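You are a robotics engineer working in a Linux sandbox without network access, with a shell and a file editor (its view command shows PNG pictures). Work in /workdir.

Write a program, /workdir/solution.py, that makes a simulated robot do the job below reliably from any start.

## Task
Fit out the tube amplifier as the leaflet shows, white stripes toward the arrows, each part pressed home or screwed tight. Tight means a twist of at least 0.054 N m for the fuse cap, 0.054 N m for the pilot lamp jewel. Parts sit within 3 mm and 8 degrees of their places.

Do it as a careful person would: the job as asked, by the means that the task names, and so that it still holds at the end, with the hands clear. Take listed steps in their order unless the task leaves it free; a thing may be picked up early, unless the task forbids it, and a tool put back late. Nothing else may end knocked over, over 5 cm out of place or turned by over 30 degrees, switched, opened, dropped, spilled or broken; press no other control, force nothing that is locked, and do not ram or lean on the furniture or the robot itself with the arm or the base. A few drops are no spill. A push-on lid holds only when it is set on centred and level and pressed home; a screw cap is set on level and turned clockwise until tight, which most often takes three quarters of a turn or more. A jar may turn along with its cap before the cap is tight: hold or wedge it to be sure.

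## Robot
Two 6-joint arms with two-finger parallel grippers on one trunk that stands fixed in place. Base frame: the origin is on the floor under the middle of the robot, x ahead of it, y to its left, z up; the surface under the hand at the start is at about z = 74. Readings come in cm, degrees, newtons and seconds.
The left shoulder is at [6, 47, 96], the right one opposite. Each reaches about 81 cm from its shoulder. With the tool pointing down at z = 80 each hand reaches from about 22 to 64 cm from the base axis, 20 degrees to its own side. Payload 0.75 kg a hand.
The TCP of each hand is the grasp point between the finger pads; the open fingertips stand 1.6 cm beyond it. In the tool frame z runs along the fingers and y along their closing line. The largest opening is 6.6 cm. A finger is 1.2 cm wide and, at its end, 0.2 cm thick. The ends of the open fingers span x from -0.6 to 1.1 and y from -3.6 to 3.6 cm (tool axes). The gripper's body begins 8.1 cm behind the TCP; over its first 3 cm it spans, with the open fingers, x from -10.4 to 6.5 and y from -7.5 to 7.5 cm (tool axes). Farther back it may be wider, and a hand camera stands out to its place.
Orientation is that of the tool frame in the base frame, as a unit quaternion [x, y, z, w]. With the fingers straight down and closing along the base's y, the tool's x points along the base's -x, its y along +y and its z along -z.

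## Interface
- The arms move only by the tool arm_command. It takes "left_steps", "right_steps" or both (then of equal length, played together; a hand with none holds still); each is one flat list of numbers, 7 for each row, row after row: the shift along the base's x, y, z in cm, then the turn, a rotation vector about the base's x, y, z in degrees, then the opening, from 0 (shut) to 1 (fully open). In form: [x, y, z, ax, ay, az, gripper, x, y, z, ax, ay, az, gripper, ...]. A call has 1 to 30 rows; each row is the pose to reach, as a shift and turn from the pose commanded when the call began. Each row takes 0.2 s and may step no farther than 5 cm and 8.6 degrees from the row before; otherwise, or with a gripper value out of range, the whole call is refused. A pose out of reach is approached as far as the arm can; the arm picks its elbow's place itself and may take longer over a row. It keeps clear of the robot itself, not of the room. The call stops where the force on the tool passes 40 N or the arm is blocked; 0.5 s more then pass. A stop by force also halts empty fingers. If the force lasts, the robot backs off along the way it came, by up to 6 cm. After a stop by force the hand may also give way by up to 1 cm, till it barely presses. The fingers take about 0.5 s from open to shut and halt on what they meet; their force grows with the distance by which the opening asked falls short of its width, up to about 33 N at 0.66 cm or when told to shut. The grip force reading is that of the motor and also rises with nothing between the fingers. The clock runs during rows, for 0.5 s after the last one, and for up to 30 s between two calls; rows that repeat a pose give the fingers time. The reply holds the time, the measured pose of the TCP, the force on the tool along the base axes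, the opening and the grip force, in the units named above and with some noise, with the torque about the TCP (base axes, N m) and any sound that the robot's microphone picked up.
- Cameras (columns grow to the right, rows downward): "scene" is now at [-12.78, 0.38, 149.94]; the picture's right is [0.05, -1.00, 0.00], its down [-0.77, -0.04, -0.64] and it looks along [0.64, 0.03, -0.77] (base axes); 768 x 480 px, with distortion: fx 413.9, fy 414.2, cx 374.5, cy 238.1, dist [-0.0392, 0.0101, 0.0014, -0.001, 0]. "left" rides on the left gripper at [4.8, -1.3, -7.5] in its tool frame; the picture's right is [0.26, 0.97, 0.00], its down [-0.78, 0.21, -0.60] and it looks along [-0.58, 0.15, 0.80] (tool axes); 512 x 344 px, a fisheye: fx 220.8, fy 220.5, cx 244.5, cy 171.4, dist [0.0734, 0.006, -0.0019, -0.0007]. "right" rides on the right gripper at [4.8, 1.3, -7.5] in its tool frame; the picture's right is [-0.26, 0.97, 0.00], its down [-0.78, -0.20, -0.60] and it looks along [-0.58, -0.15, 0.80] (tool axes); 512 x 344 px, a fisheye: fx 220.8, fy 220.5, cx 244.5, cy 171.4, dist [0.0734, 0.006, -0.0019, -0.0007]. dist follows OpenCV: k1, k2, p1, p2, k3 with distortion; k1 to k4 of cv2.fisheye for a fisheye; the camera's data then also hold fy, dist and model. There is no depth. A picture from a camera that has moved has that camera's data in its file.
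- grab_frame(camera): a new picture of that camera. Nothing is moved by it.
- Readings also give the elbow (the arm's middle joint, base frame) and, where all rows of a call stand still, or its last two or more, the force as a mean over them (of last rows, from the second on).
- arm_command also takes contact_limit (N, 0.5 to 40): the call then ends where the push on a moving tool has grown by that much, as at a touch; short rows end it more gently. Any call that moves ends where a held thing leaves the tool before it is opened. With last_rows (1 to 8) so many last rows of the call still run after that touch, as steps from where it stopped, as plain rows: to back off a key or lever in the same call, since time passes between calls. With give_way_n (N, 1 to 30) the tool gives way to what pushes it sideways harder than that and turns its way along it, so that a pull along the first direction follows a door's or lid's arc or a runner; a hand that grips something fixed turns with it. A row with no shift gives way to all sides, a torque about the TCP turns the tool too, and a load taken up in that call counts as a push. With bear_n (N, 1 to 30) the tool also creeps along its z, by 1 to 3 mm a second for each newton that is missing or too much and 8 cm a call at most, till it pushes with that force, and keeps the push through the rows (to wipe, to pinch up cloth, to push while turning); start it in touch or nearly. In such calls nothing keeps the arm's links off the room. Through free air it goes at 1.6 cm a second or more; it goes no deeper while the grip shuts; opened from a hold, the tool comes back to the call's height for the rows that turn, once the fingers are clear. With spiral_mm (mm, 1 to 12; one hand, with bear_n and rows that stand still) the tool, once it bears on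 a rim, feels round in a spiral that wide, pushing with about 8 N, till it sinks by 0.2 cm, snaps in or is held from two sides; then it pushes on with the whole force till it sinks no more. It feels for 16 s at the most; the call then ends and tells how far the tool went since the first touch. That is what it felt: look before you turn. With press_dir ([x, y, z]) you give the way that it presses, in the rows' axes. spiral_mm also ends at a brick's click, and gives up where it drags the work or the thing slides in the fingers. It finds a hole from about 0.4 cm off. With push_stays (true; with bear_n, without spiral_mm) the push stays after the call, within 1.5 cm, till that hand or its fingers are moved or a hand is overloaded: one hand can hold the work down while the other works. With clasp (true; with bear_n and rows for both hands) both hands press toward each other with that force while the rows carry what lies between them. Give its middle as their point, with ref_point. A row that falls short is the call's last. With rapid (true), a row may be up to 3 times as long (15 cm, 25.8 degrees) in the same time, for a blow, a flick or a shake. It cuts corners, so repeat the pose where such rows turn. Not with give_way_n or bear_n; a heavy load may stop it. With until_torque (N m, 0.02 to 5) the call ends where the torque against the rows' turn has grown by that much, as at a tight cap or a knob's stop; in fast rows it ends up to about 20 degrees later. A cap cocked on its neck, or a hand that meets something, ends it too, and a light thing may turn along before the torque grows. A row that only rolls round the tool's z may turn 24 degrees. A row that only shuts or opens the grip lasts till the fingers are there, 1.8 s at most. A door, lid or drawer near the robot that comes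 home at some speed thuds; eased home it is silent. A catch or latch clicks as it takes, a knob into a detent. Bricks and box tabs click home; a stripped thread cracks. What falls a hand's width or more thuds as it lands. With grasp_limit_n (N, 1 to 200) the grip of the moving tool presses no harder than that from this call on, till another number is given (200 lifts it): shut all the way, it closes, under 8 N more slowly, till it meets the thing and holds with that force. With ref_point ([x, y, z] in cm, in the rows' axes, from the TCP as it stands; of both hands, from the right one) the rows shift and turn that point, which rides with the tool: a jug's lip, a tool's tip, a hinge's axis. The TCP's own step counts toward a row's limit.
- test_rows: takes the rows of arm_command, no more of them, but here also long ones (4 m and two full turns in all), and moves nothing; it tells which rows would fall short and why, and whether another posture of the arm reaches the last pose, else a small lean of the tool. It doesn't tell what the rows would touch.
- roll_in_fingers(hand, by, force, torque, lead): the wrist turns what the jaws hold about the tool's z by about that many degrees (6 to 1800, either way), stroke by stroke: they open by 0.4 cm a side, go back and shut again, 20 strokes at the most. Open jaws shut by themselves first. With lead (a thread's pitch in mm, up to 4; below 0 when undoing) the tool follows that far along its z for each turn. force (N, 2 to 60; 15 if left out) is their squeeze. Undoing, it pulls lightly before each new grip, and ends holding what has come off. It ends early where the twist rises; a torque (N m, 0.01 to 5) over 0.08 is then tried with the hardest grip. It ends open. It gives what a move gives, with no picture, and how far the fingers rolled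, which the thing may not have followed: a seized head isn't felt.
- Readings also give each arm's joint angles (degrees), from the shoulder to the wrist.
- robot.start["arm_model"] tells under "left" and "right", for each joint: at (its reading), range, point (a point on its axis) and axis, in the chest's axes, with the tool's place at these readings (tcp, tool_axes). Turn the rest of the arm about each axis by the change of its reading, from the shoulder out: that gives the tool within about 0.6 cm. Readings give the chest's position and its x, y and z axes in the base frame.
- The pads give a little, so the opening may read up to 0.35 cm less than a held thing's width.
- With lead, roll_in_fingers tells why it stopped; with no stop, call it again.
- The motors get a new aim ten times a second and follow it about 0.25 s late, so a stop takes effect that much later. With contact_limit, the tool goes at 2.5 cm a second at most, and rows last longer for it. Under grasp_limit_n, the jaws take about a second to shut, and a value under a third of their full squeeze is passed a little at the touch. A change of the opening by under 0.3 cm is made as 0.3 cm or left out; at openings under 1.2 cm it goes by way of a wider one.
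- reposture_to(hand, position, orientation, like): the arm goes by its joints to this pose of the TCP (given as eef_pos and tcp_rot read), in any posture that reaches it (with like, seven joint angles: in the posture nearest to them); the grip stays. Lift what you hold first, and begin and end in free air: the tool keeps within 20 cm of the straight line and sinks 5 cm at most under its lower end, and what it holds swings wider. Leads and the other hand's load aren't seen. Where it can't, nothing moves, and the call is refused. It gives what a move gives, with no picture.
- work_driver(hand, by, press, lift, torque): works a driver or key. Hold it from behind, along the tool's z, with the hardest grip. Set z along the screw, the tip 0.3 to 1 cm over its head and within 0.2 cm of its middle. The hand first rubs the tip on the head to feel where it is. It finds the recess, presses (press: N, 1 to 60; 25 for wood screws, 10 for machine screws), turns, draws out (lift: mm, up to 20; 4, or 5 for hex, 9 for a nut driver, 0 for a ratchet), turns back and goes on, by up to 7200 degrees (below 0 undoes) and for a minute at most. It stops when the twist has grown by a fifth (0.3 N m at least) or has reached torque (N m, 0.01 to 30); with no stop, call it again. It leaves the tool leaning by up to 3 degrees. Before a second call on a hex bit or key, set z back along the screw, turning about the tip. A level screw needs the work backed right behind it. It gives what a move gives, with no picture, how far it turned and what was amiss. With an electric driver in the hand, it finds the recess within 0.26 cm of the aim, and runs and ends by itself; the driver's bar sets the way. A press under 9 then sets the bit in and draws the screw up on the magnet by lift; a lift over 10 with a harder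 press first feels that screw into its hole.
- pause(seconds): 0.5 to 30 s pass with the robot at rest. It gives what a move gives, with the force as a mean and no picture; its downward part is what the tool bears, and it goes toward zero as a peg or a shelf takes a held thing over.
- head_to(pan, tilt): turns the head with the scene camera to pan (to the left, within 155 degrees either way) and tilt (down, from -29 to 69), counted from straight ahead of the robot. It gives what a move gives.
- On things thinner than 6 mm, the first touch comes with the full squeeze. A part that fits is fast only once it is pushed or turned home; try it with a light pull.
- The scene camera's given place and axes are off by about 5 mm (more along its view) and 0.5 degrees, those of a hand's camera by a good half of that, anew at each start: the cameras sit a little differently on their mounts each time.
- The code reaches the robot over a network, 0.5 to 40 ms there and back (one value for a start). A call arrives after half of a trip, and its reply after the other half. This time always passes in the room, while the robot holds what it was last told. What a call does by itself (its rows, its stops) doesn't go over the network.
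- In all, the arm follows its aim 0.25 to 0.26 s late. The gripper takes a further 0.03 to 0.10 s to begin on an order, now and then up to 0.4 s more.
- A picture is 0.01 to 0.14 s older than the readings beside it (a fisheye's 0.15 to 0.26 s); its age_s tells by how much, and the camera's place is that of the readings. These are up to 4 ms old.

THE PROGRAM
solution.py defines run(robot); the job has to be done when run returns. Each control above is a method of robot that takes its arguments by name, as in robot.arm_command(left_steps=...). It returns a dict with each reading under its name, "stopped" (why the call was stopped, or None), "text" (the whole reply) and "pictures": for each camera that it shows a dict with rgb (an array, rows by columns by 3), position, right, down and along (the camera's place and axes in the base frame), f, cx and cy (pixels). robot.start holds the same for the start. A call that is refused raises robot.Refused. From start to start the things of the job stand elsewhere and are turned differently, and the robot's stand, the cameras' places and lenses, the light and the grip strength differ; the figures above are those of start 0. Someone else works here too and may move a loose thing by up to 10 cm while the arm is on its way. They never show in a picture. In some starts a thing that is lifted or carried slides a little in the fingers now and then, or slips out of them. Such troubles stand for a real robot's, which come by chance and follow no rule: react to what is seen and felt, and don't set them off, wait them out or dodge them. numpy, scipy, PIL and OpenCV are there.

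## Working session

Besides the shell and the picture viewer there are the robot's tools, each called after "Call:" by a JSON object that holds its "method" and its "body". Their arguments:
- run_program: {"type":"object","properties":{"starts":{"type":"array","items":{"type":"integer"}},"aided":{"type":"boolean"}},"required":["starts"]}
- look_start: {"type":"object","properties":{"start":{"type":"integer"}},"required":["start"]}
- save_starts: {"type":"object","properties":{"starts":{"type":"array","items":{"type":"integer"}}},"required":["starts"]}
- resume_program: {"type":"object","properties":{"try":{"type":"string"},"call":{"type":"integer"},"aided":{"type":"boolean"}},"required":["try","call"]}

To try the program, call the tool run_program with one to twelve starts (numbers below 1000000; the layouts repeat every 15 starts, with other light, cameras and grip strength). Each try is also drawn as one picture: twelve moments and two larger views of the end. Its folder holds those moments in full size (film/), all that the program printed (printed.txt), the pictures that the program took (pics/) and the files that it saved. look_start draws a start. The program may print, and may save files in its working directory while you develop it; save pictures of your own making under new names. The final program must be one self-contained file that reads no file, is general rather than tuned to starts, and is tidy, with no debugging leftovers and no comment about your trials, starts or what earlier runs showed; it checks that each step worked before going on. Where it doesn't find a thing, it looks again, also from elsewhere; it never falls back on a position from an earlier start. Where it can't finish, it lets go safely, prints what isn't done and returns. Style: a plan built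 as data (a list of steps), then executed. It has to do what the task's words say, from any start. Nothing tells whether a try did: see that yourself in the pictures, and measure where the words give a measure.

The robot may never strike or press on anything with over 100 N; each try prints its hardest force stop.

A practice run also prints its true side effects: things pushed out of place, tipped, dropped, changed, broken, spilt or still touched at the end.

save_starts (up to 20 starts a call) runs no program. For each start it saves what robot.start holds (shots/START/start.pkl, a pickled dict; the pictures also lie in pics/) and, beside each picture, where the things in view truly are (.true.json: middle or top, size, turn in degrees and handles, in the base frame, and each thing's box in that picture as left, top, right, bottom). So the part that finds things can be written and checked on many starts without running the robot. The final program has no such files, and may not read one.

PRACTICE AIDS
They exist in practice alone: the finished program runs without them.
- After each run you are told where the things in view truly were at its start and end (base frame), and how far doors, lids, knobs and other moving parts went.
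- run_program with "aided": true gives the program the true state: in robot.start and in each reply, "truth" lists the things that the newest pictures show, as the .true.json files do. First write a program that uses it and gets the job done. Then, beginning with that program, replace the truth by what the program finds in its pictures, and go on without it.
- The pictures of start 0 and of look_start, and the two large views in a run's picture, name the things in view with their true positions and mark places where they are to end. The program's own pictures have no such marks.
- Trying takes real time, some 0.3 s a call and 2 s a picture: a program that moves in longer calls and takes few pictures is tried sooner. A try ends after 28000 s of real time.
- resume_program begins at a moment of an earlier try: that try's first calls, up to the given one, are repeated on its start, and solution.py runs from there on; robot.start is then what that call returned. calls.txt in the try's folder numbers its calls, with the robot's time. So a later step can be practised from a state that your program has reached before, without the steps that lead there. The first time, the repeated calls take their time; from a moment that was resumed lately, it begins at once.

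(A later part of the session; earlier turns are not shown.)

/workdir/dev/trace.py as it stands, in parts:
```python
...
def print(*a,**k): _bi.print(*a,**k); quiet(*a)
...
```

```bash
cd /workdir; sed -n 290,547p src/70_fitter.py; cat src/80_plan.py
```

```text
            arm.settle(raised(aim(), depth + 1.3), load.foot, across=0.2, tries=2)
            chassis = self.view_load(arm)
            tool = pose(0.13 * rot_z(load.grip.heading) @ [*hop, 0]) @ aim()
            if norm(difference(tool, arm.tool)[3:]) > rad(2):
                checked(arm.line_to(raised(tool, depth + 1.6), pace=0.5), arm)
            arm.settle(raised(tool, depth + 0.9), load.foot, tries=8)
            height = arm.lower(tool, load.foot, depth, max(0.35, depth / 10))
            leeway = 0.6 if height < depth - 0.15 else 0.25
            if push and 0.52 * depth < height < depth + 0.1 and norm(arm.aside_of(tool, load.foot)) < leeway:
                arm.press(load.foot, push)
                height, pushes = arm.height_over(tool, load.foot), pushes + 1
            if height < 0.52 * depth and norm(arm.aside_of(tool, load.foot)) < 0.6:
                return hole(chassis)
            arm.relax()
            self.lift(arm, depth + 1.0 - height)
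            if push and arm.height_over(tool, load.foot) < depth - 0.15:  # the seat holds it fast
                return hole(chassis)
            if pushes > 3:
                break
        raise Trouble(f"the {kind.name} does not find its seat")

    def put_back(self, arm):
        """Stand the held part where it came from: in its hole in the rack, or on the table."""
        load = self.loads[arm]
        depth = 0.0 if load.part.rack is None else RACK_Z - load.part.kind.stand
        self.clear_for(arm)
        if norm(apply(arm.tool, load.foot) - load.origin[:3, 3]) < 0.5 * depth:
            arm.lower(load.origin @ inverse(load.held), load.foot, depth)
        elif not (depth and attempt(self.robot, self.enter, arm, lambda _: load.origin, depth)):
            tool = load.origin @ inverse(load.taken if depth else load.held)
            self.travel(arm, raised(tool, depth + 2))
            arm.lower(raised(tool, -0.2), load.foot)
        arm.relax()
        self.let_go(arm)
        load.part.frame[2, 3] = load.part.kind.stand
        load.part.doubt_stripe()

    def turn_in_place(self, arm, angle):
        """Turn the held part where it stands, and let go of it."""
        load = self.loads[arm]
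        axis, start = pose(load.origin[:3, 3]), arm.tool
        turns = [axis @ pose(turn=rot_z(turn)) @ inverse(axis) for turn in np.linspace(0, angle, 30)]
        checked(arm.line_to(*[turn @ start for turn in turns], pace=1.4, push=2), arm)
        load.origin = turns[-1] @ load.origin
        self.put_back(arm)

    # ------------------------------------------------------------ fastening a part

    def press_home(self, arm, seat):
        """Press the held part till it snaps in. If it doesn't, draw it upright; then let it right itself."""
        load = self.loads[arm]
        kind, grip = load.part.kind, load.grip
        for failures in range(5):
            if arm.heard_snap:
                return
            if failures:
                tool = seat @ inverse(load.held)
                arm.settle(raised(tool, arm.height_over(tool, load.foot)), load.foot, tries=3)
            if failures > 1:
                off = self.fit_load(arm, [arm.look()])[0][:3, 3] - seat[:3, 3]
                if norm(off[:2]) > 0.35 or not -0.3 < off[2] < 0.35 * (kind.rim - kind.home) + 0.15:
                    break
                frame = raised(upright(seat), 0.1)
                arm.open_to(grip.opening)
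                arm.line_to(frame @ inverse(load.taken), pace=0.5)
                arm.settle(frame @ inverse(load.taken), grip.pad, across=0.1, height=0.3)
                load.held = self.close_on(arm, frame, grip)
            arm.press(load.foot, PRESS_FORCE)
        if not arm.heard_snap:
            raise Trouble(f"the {kind.name} does not snap in")

    def screw_down(self, arm, seat):
        """Turn the held part clockwise, stroke by stroke, till the fingers slip on it; False if no twist builds up."""
        load = self.loads[arm]
        load.grip.heading = yaw_of(arm.tool) + np.pi
        grip, foot, room = load.grip, seat[:3, 3] - 0.5 * load.part.kind.short * UP, self.bench.room(load.part)
        first, last = (stroke_end(arm, room, grip, foot, way) for way in (1, -1))
        start, turns, felt = 0.0, 0.0, np.zeros((0, 2))
        for stroke in range(MOST_STROKES):
            arm.shut(np.interp(turns, SCREW_TURNS, SCREW_SQUEEZE))
            on_part, gripped, reached = abs(arm.opening - grip.width) < 0.3, arm.tool, start
            stops = np.linspace(start, last, int((start - last) / FEELING_STEP) + 2 + stroke % 2)[1:]
            for reached in stops if on_part else []:
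                before = arm.tool
                moved = arm.line_to(grip.tool(foot, reached), push=3)
                turns += wrap(yaw_of(before) - yaw_of(arm.tool)) / (2 * np.pi)
                felt = np.vstack([felt, (turns, arm.twist)])
                if not moved or norm(arm.aside_of(gripped, grip.pad)) > ROLLED_OFF:
                    break
            arm.relax()
            if turns > SCREW_TURNS[0]:
                free, late = felt[felt[:, 0] < 1.2, 1], felt[felt[:, 0] > turns - 0.7, 1]
                if late.mean() - free.mean() > TIGHT:
                    return True
            if turns > SCREW_TURNS[1]:
                break
            arm.open_to(grip.opening)
            arm.line_to(*[grip.tool(foot, turn) for turn in np.arange(first, reached - 0.01, -rad(6))[::-1]])
            arm.settle(grip.tool(foot, first), grip.pad, across=0.1, height=0.12, tries=4)
            start = first
        return False

    def see_in_seat(self, picture, part, seat):
        """Where a hand's picture shows a seat of the chassis, the part's pose in it, and whether it is there at all."""
        seen, kind = self.bench.chassis_in(picture) @ seat, part.kind
        play = rad(3 if kind.rocks else 1) * np.eye(3)[:2]
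        frame, score = fit_part(kind, seen, [picture], shifts(0.04, 0.04, 0.15) + tilts(-1.4 * UP, *play),
                                self.bench.others(part), PLATE_Z + kind.rim if kind is FUSE else 0.0)
        return seen, frame, score > 0.3

    def straighten(self, arm, seat):
        """Draw the held part upright in its seat, and press it down again."""
        load = self.loads[arm]
        for _ in range(5):
            seen, frame, there = self.see_in_seat(arm.look(), load.part, seat)
            if not there or norm(frame[:2, 2]) < rad(1.2):
                return
            load.held = inverse(arm.tool) @ frame
            middle = apply(load.held, load.grip.height * UP)
            arm.settle(seen @ inverse(load.held), middle, across=0.06, tries=3)
            arm.sounds.clear()
            arm.press(middle, SEATING_FORCE)

    def stripe_miss(self, arm, seat):
        """By what angle the stripe of the part that is held in its seat is seen to miss its arrow."""
        load, picture = self.loads[arm], arm.look()
        seen, frame, _ = self.see_in_seat(picture, load.part, seat)
        frame = frame @ pose(turn=rot_z(yaw_of(arm.tool @ load.held) - yaw_of(frame)))
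        load.follow_stripe(frame, picture, self.bench.others(load.part))
        return abs(wrap(yaw_of(arm.tool @ load.held) - yaw_of(seen)))

    def pull_out(self, arm, seat):
        """Draw the held part out of its seat; if it holds fast, leave it pressed down and tell False."""
        start, load = arm.tool, self.loads[arm]
        arm.sounds.clear()
        for reach in (3.0, 4.5):
            if arm.heard("pop") or not arm.line_to(raised(start, reach), pace=0.3):
                break
        arm.relax()
        if arm.heard("pop"):
            return True
        arm.press(load.foot, COAXING_FORCE)
        if load.part.kind.rocks:
            self.straighten(arm, seat)
        return False

    def fasten(self, arm, seat):
        """Bring the held part home in a seat of the chassis; tells what is left amiss with it, if anything."""
        kind = self.loads[arm].part.kind
        for last_time in (False, False, True):
            arm.sounds.clear()
            seen = self.enter(arm, lambda chassis: chassis @ raised(seat, kind.short),
                              kind.rim - kind.home - kind.short, COAXING_FORCE * (kind.fastening == "snap"))
            if kind.fastening == "screw":
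                return None if self.screw_down(arm, seen) else "does not get tight"
            if kind.fastening == "snap":
                self.press_home(arm, seen)
            if kind.rocks:
                self.straighten(arm, seat)
            miss = self.stripe_miss(arm, seat) if kind.stripe else 0.0
            if miss < ASKEW or last_time or not self.pull_out(arm, seat):
                return None if miss < TOO_ASKEW else "sits with its stripe askew"

    def check(self, arm, part, seat):
        """See that a part sits in its seat; if the first look leaves doubt, look again from elsewhere."""
        if self.see_in_seat(arm.look(), part, seat)[2]:
            return
        for heading in rad([-45, 0, -90, 45]) * arm.sign:
            tool = vantage(arm, self.bench.room(), part.place + part.kind.height * UP, heading, (12, 15), (62, 52, 72))
            if tool is not None:
                self.clear_for(arm)
                self.travel(arm, tool)
                if self.see_in_seat(arm.look(), part, seat)[2]:
                    return
        self.bench.parts.remove(part)
        raise Trouble(f"the {part.kind.name} is not to be seen in its seat")

    # ------------------------------------------------------------ one part from start to end

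    def choose(self, kind, seat):
        """The arm and the move by which a part of this kind gets to its seat most easily."""
        bench, best = self.bench, (None, Move(np.inf, None, None, 0))
        parts = bench.waiting(kind)
        if not parts:
            raise Trouble(f"no {kind.name} is to be seen")
        for arm in sorted(self.arms, key=lambda arm: norm(SHOULDERS[arm.side] - parts[0].place)):
            if best[1].cost < FAIR_COST:
                break
            self.clear_for(arm)
            for part in parts if kind.stripe else []:
                self.inspect(arm, part)
            at_seat = grip_costs(arm, bench.room(), kind, raised(seat, kind.short)[:3, 3])
            if kind.fastening == "screw":
                at_seat = with_strokes(at_seat)
            if kind.stripe:
                at_seat = at_seat + blindness(arm, seat)
            for part in parts:
                at_part = grip_costs(arm, bench.room(part), kind, part.place) + self.misgivings(part)
                best = min(best, (arm, plan_move(part, at_part, at_seat, seat)), key=lambda entry: entry[1].cost)
        if best[0] is None:
            raise Trouble(f"no {kind.name} can be brought to its place")
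        return best

    def misgivings(self, part):
        """Costs by lean and heading for a part with a doubtful stripe, and for grips like those that failed."""
        costs = 0.5 * max(0, SURE_STRIPE - part.certainty) if part.kind.stripe else 0.0
        for place, grip in self.attempts:
            if norm(place - part.place) < 2:
                unlike = ((LEANS[:, None] - grip.lean) / rad(12)) ** 2 + (wrap(HEADINGS - grip.heading) / rad(20)) ** 2
                costs = costs + 1 + 3 * np.exp(-unlike)
        return costs

    def fetch(self, kind, seat):
        """Take a part for a seat, turning it first if need be. Tells the arm, and the yaw that it gets there."""
        for _ in range(4):
            arm, move = self.choose(kind, seat)
            self.attempts.append((move.part.place, move.grip))
            self.take(arm, move.part, move.grip)
            if not move.in_place:
                self.lift(arm, 3.0)
                return arm, yaw_of(seat) if kind.stripe else yaw_of(move.part.frame) + move.turn
            self.turn_in_place(arm, move.turn)
            self.attempts.pop()
        raise Trouble(f"the {kind.name} can't be turned to suit")

    def fit(self, kind, spot):
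        """Fit a part of a kind at a spot of the chassis."""
        chassis, home = self.bench.chassis, self.bench.chassis @ pose([*spot[:2], kind.home])
        if any(part.fitted and part.kind is kind and norm(part.place - home[:3, 3]) < 1 for part in self.bench.parts):
            raise Trouble(f"a {kind.name} sits badly in this seat already")
        arm, yaw = self.fetch(kind, home)
        load, seat = self.loads[arm], pose([*spot[:2], kind.home], rot_z(yaw - yaw_of(chassis)))
        flaw = self.fasten(arm, seat)
        self.let_go(arm)
        load.part.frame, load.part.fitted = chassis @ seat, True
        self.check(arm, load.part, seat)
        if flaw:
            raise Trouble(f"the {kind.name} {flaw}")
        self.attempts.clear()

    def free_hands(self):
        """Put back what the hands hold, and open them."""
        for arm in self.arms:
            if arm.grip == 0:
                arm.relax()
            if arm in self.loads and arm.opening > 0.5 * self.loads[arm].grip.width:
                self.lift(arm, 2)
                self.put_back(arm)
            elif arm.grip == 0:
                if arm in self.loads:
                    self.loads.pop(arm).part.doubt_stripe()
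                arm.open_to(arm.opening + 1.2)

    def recover(self):
        self.free_hands()
        self.survey()


# ---------------------------------------------------------------- the plan
# The leaflet's steps in their order; within a step, the far seats come first.

PLAN = [
    [(POWER, OCTALS[3]), (POWER, OCTALS[2]), (POWER, OCTALS[1]), (POWER, OCTALS[0])],
    [(RECTIFIER, OCTALS[4]), (CAPACITOR, OCTALS[5]), (CAPACITOR, OCTALS[6])],
    [(FUSE, FUSE_HOLDER), (PREAMP, NOVALS[2]), (PREAMP, NOVALS[1]), (PREAMP, NOVALS[0])],
    [(FUSE_CAP, FUSE_HOLDER), (SHIELD, NOVALS[2]), (SHIELD, NOVALS[1]), (SHIELD, NOVALS[0])],
    [(JEWEL, LAMP), (KNOB, SHAFTS[0]), (KNOB, SHAFTS[1]), (KNOB, SHAFTS[2])],
]
TRIES = 5


def execute(fitter, plan):
    """Work through the plan, up to the first step that can't be finished; tells the fittings that are left."""
    robot, left = fitter.robot, [fitting for step in plan for fitting in step]
    for step in plan:
        for fitting in step:
            for _ in range(TRIES):
                if attempt(robot, fitter.fit, *fitting):
                    left.remove(fitting)
                    break
                if not any(attempt(robot, fitter.recover) for _ in range(2)):
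                    return left
        if any(fitting in left for fitting in step):
            break
    return left


def run(robot):
    fitter = Fitter(robot)
    ready = attempt(robot, fitter.set_up) and attempt(robot, fitter.survey)
    left = execute(fitter, PLAN) if ready else [fitting for step in PLAN for fitting in step]
    if ready:
        attempt(robot, fitter.free_hands)
        for arm in fitter.arms:
            attempt(robot, fitter.park, arm)
    for kind, spot in left:
        print(f"Not done: the {kind.name} at {spot[0]:.1f}, {spot[1]:.1f} cm from the middle of the chassis.")
    if not left:
        print("All parts are fitted.")
```

```bash
cd /workdir; cat runs/062_start175/printed.txt; tail -30 runs/062_start175/calls.txt | cut -c1-260; ls runs/062_start175; cat dev/trace.py dev/go_on.py dev/harness.py dev/probe.py
```

```text
fit: there is no free way for the right arm
recover: there is no free way for the right arm
recover: there is no free way for the right arm
park: there is no free way for the right arm
Not done: the shield at 0.0, -4.4 cm from the middle of the chassis.
Not done: the shield at -5.8, -4.4 cm from the middle of the chassis.
Not done: the shield at -11.6, -4.4 cm from the middle of the chassis.
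Not done: the jewel at -15.0, -9.0 cm from the middle of the chassis.
Not done: the knob at 2.5, -8.8 cm from the middle of the chassis.
Not done: the knob at 8.5, -8.8 cm from the middle of the chassis.
Not done: the knob at 14.5, -8.8 cm from the middle of the chassis.
803 1228.0 s arm_command
804 1229.3 s arm_command
805 1231.7 s arm_command
806 1232.8 s arm_command
807 1233.9 s arm_command
808 1235.1 s arm_command
809 1237.0 s arm_command
810 1238.5 s arm_command
811 1240.1 s arm_command
812 1241.6 s arm_command
813 1242.8 s arm_command
814 1244.5 s arm_command
815 1247.2 s arm_command
816 1248.4 s arm_command
817 1250.1 s arm_command
818 1251.4 s arm_command
819 1252.8 s arm_command
820 1254.1 s arm_command
821 1255.2 s arm_command
822 1256.8 s arm_command
823 1259.1 s arm_command
824 1260.3 s arm_command
825 1262.0 s arm_command
826 1263.5 s arm_command
827 1265.1 s arm_command
828 1266.6 s arm_command
829 1267.8 s arm_command
830 1269.1 s arm_command
831 1271.4 s arm_command
832 1271.5 s grab_frame
calls.txt
film
film.png
pics
printed.txt
solution.py

# ---- development tracing (never part of the final program)
import pickle as _pk, base64 as _b64, copy as _copy
KINDS=(POWER,RECTIFIER,CAPACITOR,PREAMP,FUSE,FUSE_CAP,SHIELD,JEWEL,KNOB)
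def kind_named(n): return [k for k in KINDS if k.name==n][0]
TN={POWER:'power',RECTIFIER:'rectif',CAPACITOR:'capac',PREAMP:'preamp',SHIELD:'shield',KNOB:'knob',FUSE:'fuse',FUSE_CAP:'fuse cap',JEWEL:'jewel'}
class _P(_pk.Pickler):
    def persistent_id(s,o):
        if isinstance(o,Kind): return ('kind',o.name)
        if isinstance(o,type) and o.__name__ in('Fitter','Bench','Part','Arm','Load','Grip','Move','Picture'): return ('class',o.__name__)
        if type(o).__name__=='_Rec': return ('robot',0)
def freeze(o):
    import io; f=io.BytesIO(); _P(f,2).dump(o); return f.getvalue()
def thaw(b,robot=None):
    import io; u=_pk.Unpickler(io.BytesIO(b))
    class U(_pk.Unpickler):
        def persistent_load(s,i): return kind_named(i[1]) if i[0]=='kind' else globals()[i[1]] if i[0]=='class' else robot
    return U(io.BytesIO(b)).load()
F=None
def snap(tag):
    for a in F.arms: a.reply={**a.reply,'pictures':{},'truth':None}
    F.robot.note('snap',(tag,freeze(F)))
import builtins as _bi
_TF=open('trace.txt','w')
def quiet(*a): _bi.print(*a,file=_TF); _TF.flush()
def print(*a,**k): _bi.print(*a,**k); quiet(*a)
def say(*a): quiet('[%d]'%F.robot.n,*a)
def truth_local(kind,near):
    """true foot place in the chassis frame, yaw, tilt"""
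    T=F.robot.truth or []; c=[t for t in T if 'chassis' in t['name']]
    if c: F.true_c=pose([*c[0]['centre'][:2],PLATE_Z],rot_z(rad(c[0]['yaw'])))
    if not hasattr(F,'true_c'): return ''
    w=apply(F.true_c,near); ts=[t for t in T if TN[kind] in t['name'] and norm(np.array(t['centre'][:2])-w[:2])<3]
    if not ts: return ''
    t=ts[0]; l=apply(inverse(F.true_c),[*t['centre'][:2],t['foot_top_z'][0]])
    return 'TRUE d %s yaw %.0f tilt %s'%(l-near,np.degrees(wrap(rad(t['yaw'])-yaw_of(F.true_c))),t['tilt'])
def _wrap(cls,name,before=None,after=None):
    old=getattr(cls,name) if cls else globals()[name]
    def new(*a,**k):
        if before: before(*a,**k)
        r=old(*a,**k)
        if after: after(r,*a,**k)
        return r
    new.__name__=name
    if cls: setattr(cls,name,new)
    else: globals()[name]=new
FITS=[]; FIXES=[]
def _init(r,s,robot):
    global F; F=s
def loc(frame,C=None):
    L=inverse(F.bench.chassis if C is None else C)@frame
    return '%s yaw %.1f tilt %s'%(L[:3,3],np.degrees(yaw_of(L)),np.degrees(L[:2,2]).round(1))
def _fit(s,kind,spot): say('=====',kind.name,spot[:2]); snap(('fit',kind.name,spot))
def _choose(r,s,kind,seat):
    a,m=r; g=m.grip; say('choose',a.side,m.part.place,'cost %.1f h %.1f lean %.0f head %.0f turn %.0f'%(m.cost,g.height,*np.degrees([g.lean,g.heading,m.turn])),'sure %.1f views %d'%(m.part.certainty,len(m.part.viewed)) if kind.stripe else '','TWIST'*m.in_place)
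def _locate(r,s,part,pictures,spread,*a):
    if spread==0.3: return
    L=inverse(s.chassis)@part.frame; say(' locate',len(pictures),r,'%.2f'%FITS[-1][1],part.place[:2],truth_local(part.kind,L[:3,3]))
    F.robot.note('locate',(part.kind.name,part.frame,r,FITS[-1][1]))
def _stripe(r,s,frame,p,others,held=False):
    if s in [l.part for l in F.loads.values()]: say('  stripe %.0f turn %.0f sure %.1f'%(np.degrees(wrap(yaw_of(frame@r)-yaw_of(F.bench.chassis))),np.degrees(yaw_of(r)),s.certainty))
    F.robot.note('stripe',(s.kind.name,frame,r,[(o.kind.name,o.frame) for o in others]))
def _view(r,s,arm,**kw):
    l=s.loads[arm]; W=arm.tool@l.held; L=inverse(r)@W; fs=FITS[s.nfits:]
    say(' view fits',' '.join('%.2f'%f[1] for f in fs),'own'*(len(fs)>2),'moved',W[:3,3]-apply(arm.tool,s.first[:3,3]),'marks',FIXES[-1] and FIXES[-1].marks,'at',loc(W,r),truth_local(l.part.kind,L[:3,3]))
    F.robot.note('view',(l.part.kind.name,W,arm.tool@l.taken,r,FITS[-2][:2],FITS[-1][:2]))
def _lower(r,a,tool,point,*x,**k): say(' lower h %.2f off'%r,(apply(a.tool,point)-apply(tool,point))[:2],'rot',np.degrees(difference(a.tool,tool)[3:]).round(1),'F',a.reply[a.side+'_wrist_force'])
def _press(r,a,point,*x,**k): say(' pressed',loc(a.tool@F.loads[a].held),a.sounds)
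def _check(r,s,pic,part,seat):
    W,S,sc=FITS[-1][0],GUESS[-1],FITS[-1][1]
    if s.loads: return say(' rocks fit %.2f'%sc,W[:3,3]-S[:3,3],'tilt',np.degrees(W[:2,2]),'marks',FIXES[-1] and FIXES[-1].marks,truth_local(part.kind,seat[:3,3]))
    say(' END fit %.2f'%sc,W[:3,3]-S[:3,3],'tilt %.1f'%np.degrees(norm(W[:2,2])),'marks',FIXES[-1] and FIXES[-1].marks,truth_local(part.kind,apply(inverse(s.bench.chassis),part.place)))
    F.robot.note('check',(part.kind.name,W,S,sc))
def _took(r,s,arm,part,grip):
    s.first=s.loads[arm].held; say(' took opening %.2f of %.2f'%(arm.opening,grip.width),'pad off',apply(arm.tool,grip.pad)-part.place-grip.height*UP)
TW=[]
def _line(r,a,*tools,**k):
    if k.get('push')==3:
        l=F.loads[a]; TW.append((a.twist,a.opening,apply(a.tool,l.grip.pad)-apply(tools[-1],l.grip.pad),r))
def _relax(a):
    if TW:
        say('  stroke head %.0f twist %.3f'%(np.degrees(wrap(yaw_of(a.tool)+np.pi)),np.mean([t[0] for t in TW])),[int(t[0]*1000) for t in TW],'open',TW[-1][1],'pad off',TW[-1][2],'' if all(t[3] for t in TW) else 'STOP'); TW.clear()
_wrap(Arm,'relax',_relax)
GUESS=[]; PICS=[None]
_wrap(Fitter,'__init__',None,_init); _wrap(Fitter,'fit',_fit); _wrap(Fitter,'choose',None,_choose); _wrap(Bench,'locate',None,_locate)
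_wrap(None,'fit_part',lambda k,g,p,*a,**kw:(GUESS.append(g),PICS.__setitem__(0,p)),lambda r,*a,**k:FITS.append(r)); _wrap(None,'fix_on_chassis',None,lambda r,*a,**k:FIXES.append(r)); _wrap(Part,'sight_stripe',None,_stripe)
_wrap(Fitter,'view_load',lambda s,*a,**k:setattr(s,'nfits',len(FITS)),_view); _wrap(Arm,'lower',None,_lower); _wrap(Arm,'press',None,_press); _wrap(Fitter,'see_in_seat',None,_check)
_wrap(Fitter,'take',None,_took); _wrap(Arm,'line_to',None,_line); _wrap(Fitter,'recover',lambda s:snap(('recover',)))
_wrap(Fitter,'put_back',lambda s,a:say('put back'))
_wrap(Fitter,'survey',None,lambda r,s:say('survey',len(s.bench.parts),s.bench.chassis[:2,3],[(p.kind.name[:6],p.place[:2].round(1).tolist()) for p in s.bench.parts if p.kind in LOOSE_PARTS and not p.fitted]))
_wrap(Arm,'look',None,lambda r,a:(setattr(r,'n',F.robot.n),F.robot.note('look',(a.side,r.pose,r.hands))))
def resumed(robot):
    global F; F=thaw(_b64.b64decode(min(STATES,key=lambda e:norm(np.array(e[0])-np.r_[robot.start['left_eef_pos'],robot.start['right_eef_pos']]))[1]),robot)
    for a in F.arms: a.take(robot.start)
    return F
def rest_of_plan(f): return [[(k,s) for k,s in st if not any(p.fitted and p.kind is k and norm(apply(inverse(f.bench.chassis),p.place)[:2]-s[:2])<1 for p in f.bench.parts)] for st in PLAN]
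def _askew(r,s,arm,seat):
    l=s.loads[arm]; t=' MISS %.1f %.1f %s'%(np.degrees(r),np.degrees(wrap(yaw_of(arm.tool@l.held)-yaw_of(s.bench.chassis))),truth_local(l.part.kind,seat[:3,3])); say(t)
    if r>ASKEW: print(l.part.kind.name,t)
_wrap(Fitter,'stripe_miss',None,_askew)
_po=Fitter.pull_out
def _pull(s,arm,seat):
    z=arm.tool[2,3]; r=_po(s,arm,seat); print(' pull',r,'rose %.1f'%(arm.tool[2,3]-z),arm.sounds); return r
Fitter.pull_out=_pull

_execute=execute
def execute(fitter,plan):
    return [f for st in plan for f in _execute(fitter,[st])]


# ---- development harness
import pickle as _pickle, traceback as _tb, time as _time, zlib as _zlib
np.set_printoptions(precision=2,suppress=True,linewidth=200)
class _Rec:
    def __init__(s,r):
        s._r=r; s.start=r.start; s.Refused=r.Refused; s.n=0; s.truth=r.start.get('truth'); s.f=open('log.pkl','wb'); s._put('start',{},r.start)
    def _put(s,name,kw,rep):
        rep=dict(rep); rep['pictures']={c:{**p,'rgb':None} for c,p in rep.get('pictures',{}).items()}
        _pickle.dump((s.n,name,kw,rep),s.f); s.f.flush()
    def note(s,name,obj): _pickle.dump((s.n,'note:'+name,None,obj),s.f); s.f.flush()
    def __getattr__(s,name):
        def f(**kw):
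            s.n+=1; rep=getattr(s._r,name)(**kw); s._put(name,kw,rep)
            if name!='grab_frame' and extras(rep).replace('stops so far','').count(':')>int('stops so far' in rep['text']) and 'truth' not in extras(rep): quiet('   [%d]'%s.n,extras(rep)[:300])
            if 'truth' in rep: s.truth=rep['truth']
            return rep
        return f
    def __reduce__(s): return (int,())
def extras(rep):
    std=('eef_pos','tcp_rot','wrist_force','moment','opening','finger_force','joint angles','elbow','chest','head pan','clock','joints allow','mean force')
    return ' | '.join(l for l in rep['text'].split('\n') if not any(k in l.split(':')[0] for k in std))
_run=run
def run(robot):
    r=_Rec(robot); t=_time.time()
    try: _run(r)
    except Exception: print(_tb.format_exc())
    print('real time %.0f, cpu %.0f, calls %d'%(_time.time()-t,_time.process_time(),r.n))
import numpy as np
def run(robot):
    T=robot.grab_frame(camera="scene")["truth"]
    c=[t for t in T if "chassis" in t["name"]][0]; a=np.radians(c["yaw"]); R=np.array([[np.cos(a),np.sin(a)],[-np.sin(a),np.cos(a)]])
    for t in T:
        if "preamp" in t["name"] or "glass fuse" in t["name"]:
            print(t["name"],(R@(np.array(t["centre"][:2])-c["centre"][:2])).round(2),t["foot_top_z"],"yaw",t["yaw"]-c["yaw"],"tilt",t["tilt"])
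```

```bash
cd /workdir; cat src/50_bench.py | sed -n 1,167p; cat dev/logs.py; ./build.sh dev/trace.py
```

```text
# ---------------------------------------------------------------- what stands where

GROUND = (np.array([18.0, -60.0]), (62, 120), 0.3)  # the corner, size and step of the grid that is searched
FIXTURES = ([(place, 1.7) for place in OCTALS] + [(place, 1.3) for place in NOVALS] + [(place, 0.3) for place in SHAFTS]
            + [(FUSE_HOLDER, 0.65), ((*FUSE_HOLDER[:2], 1.0), 1.1), (LAMP, 0.62)])
TRANSFORMERS = ((0, 8.4, 0), (17.5, 3.0), PLATE_Z + 6.7)


@dataclass(eq=False)
class Part:
    """A part. odds holds the log-odds of its stripe lying at each degree round it, counted from its frame's -y."""
    kind: Kind
    frame: np.ndarray
    rack: int = None  # the number of the rack that it comes from
    fitted: bool = False
    odds: np.ndarray = field(default_factory=lambda: np.zeros(360))
    viewed: list = field(default_factory=list)  # the headings along which its stripe has been looked for

    @property
    def place(self):
        return self.frame[:3, 3]

    @property
    def certainty(self):
        """By what log-odds the stripe faces -y rather than any other way."""
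        return self.odds[0] - self.odds[12:-12].max()

    def posts(self):
        heights = np.linspace(self.kind.height - 0.05, 0, 16)
        radii = np.maximum.accumulate(self.kind.radius_at(heights - heights[-2] / 2))
        return [(*apply(self.frame, [0, 0, z])[:2], radius, self.place[2] + z)
                for z, radius, above in zip(heights, radii, np.r_[-1, radii]) if radius > above + 0.02]

    def sight_stripe(self, frame, picture, others, held=False):
        """Weigh what a picture shows of the stripe; tells the turn that the part's frame has to follow.

        A held part may have turned in the fingers, and its pictures are too alike to be added up.
        """
        odds = maximum_filter1d(stripe_signs(self.kind, frame, picture, others) @ STRIPE_WEIGHTS, 5, mode="wrap")
        odds = gaussian_filter(np.maximum(odds, -3), 1.5, mode="wrap")
        if held:
            odds += np.max([np.roll(self.odds, turn) - min(0.5 * (turn / self.kind.spin) ** 2, 8.5)
                            for turn in range(-40, 41)], axis=0)
        else:
            odds = self.odds = self.odds + odds
        near = np.argmax(odds + 0.01 * gaussian_filter(odds, 25, mode="wrap")) + np.arange(-9, 10)
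        best = round(np.average(near, weights=np.exp(odds[near % 360] / 3)))
        self.odds = np.roll(self.odds, -best)
        return pose(turn=rot_z(rad(best)))

    def worth_of_view(self, heading):
        """How much a look along a heading promises to tell about the stripe."""
        aside = wrap(yaw_of(self.frame) + rad(np.arange(90, 450)) - heading)
        chance = np.exp((self.odds - self.odds.max()) / 3) @ np.exp(-(aside / rad(35)) ** 2)
        novelty = np.prod(1 - np.exp(-(wrap(np.array(self.viewed) - heading) / rad(14)) ** 2))
        return chance * novelty * (1 - 0.1 * abs(heading))

    def doubt_stripe(self):
        self.odds, self.viewed = 0.1 * self.odds, []


class Bench:
    """What is known of the chassis, the racks and the parts."""

    def __init__(self):
        self.chassis, self.racks, self.parts, self.bounds = None, {}, [], None
        self.unplaced = set(range(len(RACKS)))  # the racks that have to be looked for
        self.decoys = []  # the kinds and places of parts that a close look did not bear out

    def others(self, part):
        return [other for other in self.parts if other is not part]

    def waiting(self, kind):
        return [part for part in self.parts if part.kind is kind and not part.fitted]

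    def room(self, without=None, arm=None):
        posts = [(*apply(self.chassis, place)[:2], radius, PLATE_Z + place[2]) for place, radius in FIXTURES]
        posts += [post for part in self.others(without) for post in part.posts()]
        blocks = [(self.chassis, CHASSIS_HALF, PLATE_Z - FLOOR_SLACK),
                  (self.chassis @ pose(TRANSFORMERS[0]), *TRANSFORMERS[1:])]
        blocks += [(frame, half, RACK_Z - FLOOR_SLACK) for frame, half in self.racks.values()]
        return Room(posts, blocks, self.bounds, arm)

    def taken(self, places):
        """Which level places lie under the chassis or a rack."""
        racks = [rack for number, rack in self.racks.items() if number not in self.unplaced]
        return np.any([np.all(abs((places - frame[:2, 3]) @ frame[:2, :2]) < half, axis=-1)
                       for frame, half in [(self.chassis, CHASSIS_HALF), *racks]], axis=0)

    def doubt(self, part):
        """Note that a part is not where it was thought to be."""
        self.decoys.append((part.kind, part.place))
        if part.rack is not None:
            self.unplaced.add(part.rack)

    def find_rack(self, picture, number):
        """Find a rack by the pattern of the parts that are still in it, and place these."""
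        (half, members), (corner, size, step) = RACKS[number], GROUND
        former = [part for part in self.parts if part.rack == number and not part.fitted]
        if former:
            members = [(part.kind, apply(inverse(self.racks[number][0]), part.place)[:2]) for part in former]
        places = corner + step * np.indices(np.round(np.array(size) / step).astype(int)).transpose(1, 2, 0)
        maps = {kind: np.clip(probe_map(picture, kind.probe, kind.stand, *GROUND), 0, 1.1) for kind in dict(members)}
        free = ~self.taken(places)
        if former:
            free &= norm(places - self.racks[number][0][:2, 3], axis=-1) < 24
        for trial in range(-bool(former), 4):  # first where it was, if it was seen before
            frame = self.racks[number][0] if trial < 0 else best_placing(
                [(maps[kind] * free, place) for kind, place in members], corner, step, rad(np.arange(0, 360, 3)))[0]
            parts = [Part(kind, pose(apply(frame, [*place, kind.stand])), number) for kind, place in members]
            fits = []
            for part in parts:
                part.frame, fit = fit_part(part.kind, part.frame, [picture], shifts(0.3, 0.3),
                                           [other for other in parts if other is not part], RACK_Z)
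                fits.append(fit / part.kind.clarity)
            if np.mean(fits) > 0.75:
                self.racks[number] = frame, half
                self.unplaced.remove(number)
                self.parts = [part for part in self.parts if part not in former] + parts
                return
            if trial >= 0:
                free &= norm(places - frame[:2, 3], axis=-1) > 10

    def find_loose(self, picture, kind):
        """Add the parts of a kind that stand on the table and are not known yet."""
        corner, _, step = GROUND
        missing, found = LOOSE_PARTS[kind] - sum(part.kind is kind for part in self.parts), []
        for place, strength in peaks(probe_map(picture, kind.probe, kind.stand, *GROUND), corner, step, 0.25):
            known = self.taken(place) or any(norm(place - part.place[:2]) < 1.5 for part in self.parts)
            misled = sum(other is kind and norm(place - decoy[:2]) < 1.5 for other, decoy in self.decoys)
            if missing and len(found) < 8 and not known and misled < 2:
                frame, fit = fit_part(kind, pose([*place, kind.stand]), [picture], shifts(0.25, 0.25), self.parts)
                found.append((strength * fit ** 2, fit, frame))
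        for _, fit, frame in sorted(found, key=lambda entry: -entry[0])[:missing]:
            if fit > 0.85 * kind.clarity:
                self.parts.append(Part(kind, frame))

    def search(self, picture):
        """Add what a picture shows of the things that are missing; tells whether all are known now."""
        for number in sorted(self.unplaced):
            self.find_rack(picture, number)
        for kind in LOOSE_PARTS:
            self.find_loose(picture, kind)
        self.mark_bounds()
        return not self.unplaced and sum(part.rack is None for part in self.parts) == sum(LOOSE_PARTS.values())

    def mark_bounds(self):
        corners = [apply(frame, [x * half[0], y * half[1], 0]) for x in (-1, 1) for y in (-1, 1)
                   for frame, half in [(self.chassis, CHASSIS_HALF), *self.racks.values()]]
        places = np.array(corners + [part.place for part in self.parts])[:, :2]
        self.bounds = places.min(axis=0), places.max(axis=0)

    def locate(self, part, pictures, spread, least=0.36):
        """Improve the place of a standing part from close pictures; False if they don't show it there."""
        floor = RACK_Z if part.kind.stand > TABLE_Z else 0.0
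        frame, fit = fit_part(part.kind, part.frame, pictures, shifts(spread, spread, 0.12), self.others(part), floor)
        if fit < least:
            return False
        part.frame = raised(frame, part.kind.stand - frame[2, 3])
        return True

    def chassis_in(self, picture):
        """Where a hand's picture shows the chassis; where it is known to be, if too little of it is in sight."""
        fix = fix_on_chassis(picture, inverse(self.chassis) @ picture.pose, 0.12, rad(0.25), others=self.parts)
        return self.chassis if fix is None else picture.pose @ inverse(fix.camera)


import sys,pickle,glob,os; sys.path.insert(0,'/workdir/dev')
from lib import *; from mont import mont
np.set_printoptions(precision=2,suppress=True,linewidth=220)
def load(run):
    f=open(f'/workdir/runs/{run}/log.pkl','rb'); out=[]
    while True:
        try: out.append(pickle.load(f))
        except EOFError: return out
def picfiles(run,cam):
    return sorted(glob.glob(f'/workdir/runs/{run}/pics/*_{cam}.png'),key=lambda a:int(os.path.basename(a).split('_')[0]))
def pictures(run,log=None):
    """call number -> Picture"""
    log=log or load(run); out={}; fs={c:picfiles(run,c) for c in ('left','right','scene')}; k={c:0 for c in fs}
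    if not log[0][3]['pictures']:
        for c in fs: k[c]=len(fs[c])-sum(c in r.get('pictures',{}) for n,nm,kw,r in log if not nm.startswith('note'))
    for n,name,kw,rep in log:
        if name.startswith('note'): continue
        if 'left_eef_pos' in rep: last=rep
        for c,p in rep.get('pictures',{}).items():
            if k[c]>=len(fs[c]): continue
            out[(n,c) if name=='start' else n]=(c,p,fs[c][k[c]],last); k[c]+=1
    return out
def getpic(e):
    c,p,f=e[:3]; P=Picture({**p,'rgb':cv2.imread(f)[...,::-1]}); P.cam=c; P.file=f; return P
def readpose(rep,h): return pose(rep[h+'_eef_pos'],Rotation.from_quat(rep[h+'_tcp_rot']).as_matrix())
class FakeRobot:
    def __init__(s,start): s.start=start
def arms_of(log,n=None):
    st=[r for k,nm,kw,r in log if nm=='note:state' and (n is None or k<=n)][-1]; arms={}
    for s in st[0]:
        a=arms[s]=Arm.__new__(Arm); a.side=s; a.sign=1 if s=='left' else -1
        a.errors,a.mount,a.aim,a.way=st[0][s][:4]; a.sounds=[]; a.take(log[0][3])
    return (arms,)+tuple(st[1:])
def posed(e,arms):
    p=getpic(e); a=arms[p.cam]; a.take(e[3]); p.joints=a.joints; p.opening=a.opening; p.tool=a.tool_at(p.joints); p.pose=p.tool@a.camera_in_tool(); p.hands=[(p.tool,p.opening)]; return p
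def canvas(p,s=3,gamma=0.7):
    im=np.clip(255*(p.rgb[...,::-1]/255.)**gamma,0,255).astype(np.uint8); return cv2.resize(im,None,fx=s,fy=s,interpolation=cv2.INTER_CUBIC)
def draw(im,px,s=3,col=(0,255,0),closed=False):
    cv2.polylines(im,[np.round(((np.asarray(px)+.5)*s-.5)*16).astype(np.int32)],closed,col,1,cv2.LINE_AA,4)
def ring(r,z,n=40):
    a=np.linspace(0,2*np.pi,n); return np.c_[r*np.cos(a),r*np.sin(a),z+0*a]
def truth_at(log,n):
    return [r for k,nm,kw,r in log if k<=n and not nm.startswith('note') and 'truth' in r][-1]['truth']

def crop(im,p,pt,half,s):
    u,v=p.project(np.array(pt,float)); u=int(np.clip(u*s,0,im.shape[1]));v=int(np.clip(v*s,0,im.shape[0])); im=cv2.copyMakeBorder(im,half,half,half,half,0); return im[v:v+2*half,u:u+2*half].copy()
def overlay(p,kind,F,s=5,half=200,gamma=0.75,both=False):
    im=canvas(p,s,gamma); raw=im.copy(); pcs=apply(F,edges_of(kind,apply(inverse(F),p.pose[:3,3])))
    hid=np.zeros(len(pcs),bool)
    for t,o in p.hands: hid|=behind_fingers(p,pcs,t,o).any(axis=1)
    for c,h in zip(pcs,hid): draw(im,p.project(c[1:3]),s,(0,0,255) if h else (0,255,0))
    c=apply(F,[0,0,kind.height/2])
    return np.hstack([crop(raw,p,c,half,s),crop(im,p,c,half,s)]) if both else crop(im,p,c,half,s)

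from types import SimpleNamespace as NS
KINDS={k.name:k for k in (POWER,RECTIFIER,CAPACITOR,PREAMP,FUSE,FUSE_CAP,SHIELD,JEWEL,KNOB)}
TN={POWER:'power',RECTIFIER:'rectif',CAPACITOR:'capac',PREAMP:'preamp',SHIELD:'shield',KNOB:'knob',FUSE:'fuse',FUSE_CAP:'fuse cap',JEWEL:'jewel'}
class Run:
    def __init__(s,run):
        s.name=run=run if '_' in run else [os.path.basename(r) for r in glob.glob('/workdir/runs/*_start'+run)][-1]
        s.log=load(run); s.P=pictures(run,s.log); s.looks={n:r for n,nm,k,r in s.log if nm=='note:look'}
        s.replies={n:r for n,nm,k,r in s.log if not nm.startswith('note')}
    def notes(s,name): return [(n,r) for n,nm,k,r in s.log if nm=='note:'+name]
    def pic(s,n):
        p=getpic(s.P[n])
        if n in s.looks: _,p.pose,p.hands=s.looks[n]; p.tool,p.opening=p.hands[0]
        return p
    def truth(s,n,kind,place):
        ts=[t for t in s.replies[n].get('truth',[]) if TN[kind] in t['name'] and norm(np.array(t['centre'][:2])-place[:2])<2.5]
        return ts[0] if ts else None
```

Call:
{"method": "run_program", "body": {"starts": [175]}}

```text
start 175: the program ran to its end; ended at 1683 s after 1044 calls; force stops 0; side effects: none; picture: runs/063_start175/film.png
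truly, at the start (base frame, cm): amplifier chassis middle [58.1, -2.6, 80.1], turned -84.0 degrees; power tube middle [65.5, 39.3, 80.2], turned -63.0 degrees; power tube middle [66.3, 32.9, 80.2], turned -118.0 degrees; power tube middle [67.1, 26.5, 80.2], turned -83.0 degrees; power tube middle [59.6, 38.5, 80.2], turned -28.0 degrees; rectifier tube middle [63.2, -36.2, 81.0], turned -109.0 degrees; plug-in capacitor middle [62.4, -29.4, 79.2], turned -54.0 degrees; plug-in capacitor middle [63.9, -42.3, 79.2], turned -134.0 degrees; preamp tube middle [60.3, 32.2, 78.3], turned -103.0 degrees; tube shield middle [37.4, 23.9, 77.1], turned -57.0 degrees; control knob middle [32.8, -21.5, 75.0], turned -73.0 degrees; preamp tube middle [61.1, 25.8, 78.3], turned -43.0 degrees; tube shield middle [43.0, 19.9, 77.1], turned -73.0 degrees; control knob middle [46.7, -34.9, 75.0], turned -111.0 degrees; preamp tube middle [55.5, 25.1, 78.3], turned -73.0 degrees; tube shield middle [45.8, 28.5, 77.1], turned -88.0 degrees
truly, at the end (base frame, cm): amplifier chassis middle [58.1, -2.6, 80.1], turned -84.0 degrees; power tube middle [58.6, 0.4, 85.3], turned -84.0 degrees; power tube middle [58.0, 6.1, 85.3], turned -80.0 degrees; power tube middle [57.4, 11.9, 85.3], turned -83.0 degrees; power tube middle [59.1, -5.4, 85.3], turned -83.0 degrees; rectifier tube middle [59.7, -11.2, 86.0], turned -84.0 degrees; plug-in capacitor middle [54.7, -15.2, 84.3], turned -84.0 degrees; plug-in capacitor middle [60.4, -16.9, 84.3], turned -84.0 degrees; tube shield middle [52.3, 8.5, 82.8], turned 177.0 degrees; control knob middle [50.0, -12.0, 80.9], turned 120.0 degrees; tube shield middle [52.9, 2.7, 82.8], turned 148.0 degrees; control knob middle [49.4, -6.0, 80.9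], turned 135.0 degrees; tube shield middle [53.5, -3.1, 82.8], turned 111.0 degrees; control knob middle [50.6, -18.0, 80.9], turned -174.0 degrees; fuse cap middle [54.1, -8.9, 82.1], turned 93.0 degrees; pilot lamp jewel middle [47.4, 11.4, 81.0], turned -163.0 degrees
All parts are fitted.
real time 1541, cpu 68, calls 1044
```

```bash
cd /workdir; grep -n -A40 "===== fuse cap" runs/063_start175/trace.txt | cut -c1-220 | head -60
cat > dev/probe4.py <<'E'
import pickle
def run(robot):
    for k,v in robot.start.items():
        if k not in ("pictures","text","truth","arm_model"): print(k,v)
    r=robot.pause(seconds=0.5)
    for k,v in r.items():
        if k not in ("pictures","text","truth","arm_model"): print(k,v)
    r["pictures"]={}
    pickle.dump(r,open("reply.pkl","wb"))
E
cp dev/probe4.py solution.py
```

```text
205:[479] ===== fuse cap (5.8, -4.4)
206-[481] choose right [ 49.98 -27.24  74.  ] cost 6.9 h 1.8 lean 18 head 168 turn -144  
207-[484]  locate 1 True 0.68 [ 50.19 -27.29] 
208-[488]  locate 1 True 0.67 [ 50.21 -27.29] 
209-[488]  locate 2 True 0.67 [ 50.2  -27.29] 
210-[490]  lower h -0.11 off [-0.02  0.  ] rot [0.  0.  0.1] F [4.5, 1.7, 2.3]
211-[491]  took opening 1.91 of 2.00 pad off [ 0.01  0.   -0.12]
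212-[495]  view fits 0.76 0.76 0.76 own moved [-0.01  0.04 -0.01] marks 24 at [ 5.62 -4.38  4.58] yaw -59.6 tilt [0.3 0.7] 
213-[498]  view fits 0.68 0.71 0.70 own moved [-0.03  0.03  0.01] marks 22 at [ 5.86 -4.39  3.45] yaw -59.8 tilt [-0.3 -0.4] 
214-[509]  lower h 0.06 off [-0.04 -0.02] rot [-0.4  0.1 -0. ] F [-10.4, -7.5, 5.4]
215-[513]   stroke head -27 twist 0.020 [-12, 12, 60] open 1.94 pad off [-0.07  0.02 -0.02] 
216-[522]   stroke head -27 twist -0.022 [-24, -41, 11, -35] open 1.98 pad off [-0.03  0.    0.08] 
217-[530]   stroke head -27 twist -0.029 [-38, -39, -10] open 2.02 pad off [-0.06  0.05  0.06] 
218-[538]   stroke head -27 twist -0.009 [11, -16, -33, 1] open 2.02 pad off [-0.06  0.02 -0.02] 
219-[546]   stroke head -27 twist -0.005 [-62, -21, 69] open 2.02 pad off [-0.15  0.09  0.04] 
220-[554]   stroke head -26 twist -0.020 [-77, 4, -6, -2] open 2.05 pad off [-0.04  0.03 -0.02] 
221-[561]   stroke head -27 twist 0.000 [12, -8, -3] open 2.05 pad off [-0.03 -0.   -0.04] 
222-[569]   stroke head -27 twist -0.012 [-45, -20, 16, 2] open 2.05 pad off [-0.1   0.04 -0.02] 
223-[576]   stroke head -26 twist -0.014 [-19, -54, 31] open 2.02 pad off [-0.04  0.   -0.04] 
224-[584]   stroke head -27 twist 0.024 [-17, 36, 29, 48] open 1.98 pad off [-0.05  0.03  0.01] 
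225-[591]   stroke head -27 twist 0.011 [-15, 14, 33] open 1.98 pad off [-0.05  0.02  0.05] 
226-[599]   stroke head -26 twist 0.013 [-2, 79, -42, 17] open 1.98 pad off [-0.07  0.03 -0.02] 
227-[606]   stroke head -27 twist 0.023 [41, 10, 18] open 2.02 pad off [-0.03  0.02 -0.12] 
228-[614]   stroke head -27 twist -0.018 [-38, -17, -43, 28] open 2.02 pad off [-0.05 -0.01 -0.03] 
229-[621]   stroke head -26 twist 0.073 [102, 54, 63] open 2.02 pad off [-0.18  0.09 -0.15] 
230-[629]   stroke head -26 twist 0.085 [97, 76, 63, 103] open 1.98 pad off [-0.26  0.09 -0.18] 
231-[636]   stroke head -26 twist 0.103 [118, 30, 160] open 2.02 pad off [-0.    0.   -0.08] 
232-[644]   stroke head -26 twist 0.085 [138, 33, 61, 107] open 1.98 pad off [-0.25  0.12 -0.16] 
233-[651]   stroke head -26 twist 0.128 [135, 58, 190] open 2.02 pad off [ 0.05 -0.04 -0.1 ] 
234-[659]   stroke head -26 twist 0.075 [105, 23, 35, 134] open 1.98 pad off [-0.27  0.12 -0.19] 
235-[666]   stroke head -26 twist 0.089 [102, 18, 146] open 1.98 pad off [-0.19  0.11 -0.18] 
236-[674]   stroke head -26 twist 0.096 [136, 43, 85, 119] open 2.02 pad off [-0.16  0.09 -0.19] 
237-[678]  END fit 0.57 [-0.    0.03  0.  ] tilt 0.8 marks 27 
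238-[678] ===== shield (0.0, -4.4)
239-[680] choose left [45.35 28.38 74.  ] cost 0.6 h 4.6 lean 36 head 114 turn -162  
240-[683]  locate 1 True 0.62 [45.31 28.49] 
241-[685]  locate 1 True 0.61 [45.3  28.46] 
242-[685]  locate 2 True 0.58 [45.32 28.45] 
243-[687]  lower h -0.06 off [-0.05  0.02] rot [-0.2 -0.1  0.1] F [-2.3, 1.1, 3.4]
244-[688]  took opening 2.63 of 2.76 pad off [-0.06  0.01 -0.07]
245-[692]  view fits 0.80 0.80 0.80 0.80 0.35 own moved [ 0.    0.05 -0.14] marks 17 at [-0.18 -4.47  7.41] yaw -77.7 tilt [0.5 0.9] 
```

Call:
{"method": "resume_program", "body": {"try": "062_start175", "call": 832, "aided": true}}

```text
start 175: the program ran to its end; ended at 1272 s after 1 calls; force stops 1, the hardest at 40 N; side effects: none; picture: runs/064_start175/film.png
truly, at the start (base frame, cm): amplifier chassis middle [58.1, -2.6, 80.1], turned -84.0 degrees; power tube middle [65.5, 39.3, 80.2], turned -63.0 degrees; power tube middle [66.3, 32.9, 80.2], turned -118.0 degrees; power tube middle [67.1, 26.5, 80.2], turned -83.0 degrees; power tube middle [59.6, 38.5, 80.2], turned -28.0 degrees; rectifier tube middle [63.2, -36.2, 81.0], turned -109.0 degrees; plug-in capacitor middle [62.4, -29.4, 79.2], turned -54.0 degrees; plug-in capacitor middle [63.9, -42.3, 79.2], turned -134.0 degrees; preamp tube middle [60.3, 32.2, 78.3], turned -103.0 degrees; tube shield middle [37.4, 23.9, 77.1], turned -57.0 degrees; control knob middle [32.8, -21.5, 75.0], turned -73.0 degrees; preamp tube middle [61.1, 25.8, 78.3], turned -43.0 degrees; tube shield middle [43.0, 19.9, 77.1], turned -73.0 degrees; control knob middle [46.7, -34.9, 75.0], turned -111.0 degrees; preamp tube middle [55.5, 25.1, 78.3], turned -73.0 degrees; tube shield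 middle [45.8, 28.5, 77.1], turned -88.0 degrees
truly, at the end (base frame, cm): amplifier chassis middle [58.1, -2.6, 80.1], turned -84.0 degrees; power tube middle [58.6, 0.4, 85.3], turned -84.0 degrees; power tube middle [58.0, 6.1, 85.3], turned -83.0 degrees; power tube middle [57.4, 11.9, 85.3], turned -83.0 degrees; power tube middle [59.1, -5.4, 85.3], turned -84.0 degrees; rectifier tube middle [59.7, -11.2, 86.0], turned -85.0 degrees; plug-in capacitor middle [54.7, -15.2, 84.3], turned -84.0 degrees; plug-in capacitor middle [60.3, -17.0, 84.3], turned -85.0 degrees; preamp tube middle [53.5, -3.1, 82.7], turned -84.0 degrees; tube shield middle [37.4, 23.9, 77.1], turned -57.0 degrees; control knob middle [32.8, -21.5, 75.0], turned -73.0 degrees; preamp tube middle [52.9, 2.7, 82.7], turned -85.0 degrees; tube shield middle [43.0, 19.9, 77.1], turned -73.0 degrees; control knob middle [46.7, -34.9, 75.0], turned -111.0 degrees; preamp tube middle [52.3, 8.5, 82.7], turned -84.0 degrees; tube shield middle [45.8, 28.5, 77.1], turned -88.0 degrees
stopped None
clock 1271.5
left_eef_pos [22.42, 50.78, 105.11]
left_tcp_rot [-0.013, 1.0, -0.007, 0.017]
left_wrist_force [-0.3, 0.1, -0.6]
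left_moment [-0.03, 0.04, -0.03]
left_opening 3.31
left_finger_force 0.0
left_joint angles [-14.4, -37.8, 0.0, 124.5, 1.2, 91.7, -13.0]
left_elbow [-7.2, 43.58, 123.41]
right_eef_pos [54.51, -7.67, 86.6]
right_tcp_rot [0.203, 0.963, -0.043, 0.171]
right_wrist_force [1.3, 0.2, 1.4]
right_moment [0.11, -0.22, 0.04]
right_opening 2.81
right_finger_force 0.0
right_joint angles [45.0, 69.1, 0.0, 12.9, -19.1, 91.1, 67.2]
right_elbow [27.31, -25.71, 101.09]
chest position [-0.0, 0.0, 96.0]
chest axes [[1.0, 0.0, 0.0], [0.0, 1.0, 0.0], [0.0, 0.0, 1.0]]
head pan, tilt [0.0, 47.9]
stops so far 1, the hardest at 40 N
taken 
stopped None
clock 1272.5
left_eef_pos [22.42, 50.78, 105.11]
left_tcp_rot [-0.013, 1.0, -0.007, 0.017]
left_wrist_force [0.4, -0.5, -0.1]
left_mean force [0.25, 0.02, -0.08]
left_moment [0.0, 0.0, -0.03]
left_opening 3.31
left_finger_force 0.0
left_joint angles [-14.4, -37.8, 0.0, 124.5, 1.2, 91.7, -13.0]
left_elbow [-7.2, 43.58, 123.41]
right_eef_pos [54.49, -7.67, 86.57]
right_tcp_rot [0.203, 0.963, -0.043, 0.17]
right_wrist_force [0.7, 1.4, 1.6]
right_mean force [1.38, 0.49, 1.42]
right_moment [0.15, -0.19, 0.05]
right_opening 2.81
right_finger_force 0.2
right_joint angles [45.1, 69.1, 0.0, 12.9, -19.1, 91.1, 67.2]
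right_elbow [27.31, -25.71, 101.09]
chest position [-0.0, 0.0, 96.0]
chest axes [[1.0, 0.0, 0.0], [0.0, 1.0, 0.0], [0.0, 0.0, 1.0]]
head pan, tilt [0.0, 47.9]
stops so far 1, the hardest at 40 N
```

```bash
cd /workdir; cp dev/solution_062.py solution.py; md5sum solution.py; ls -t runs | head -3
```

```text
bfb7c41a37e31e05519d9b81696e57a7  solution.py
064_start175
063_start175
062_start167
```

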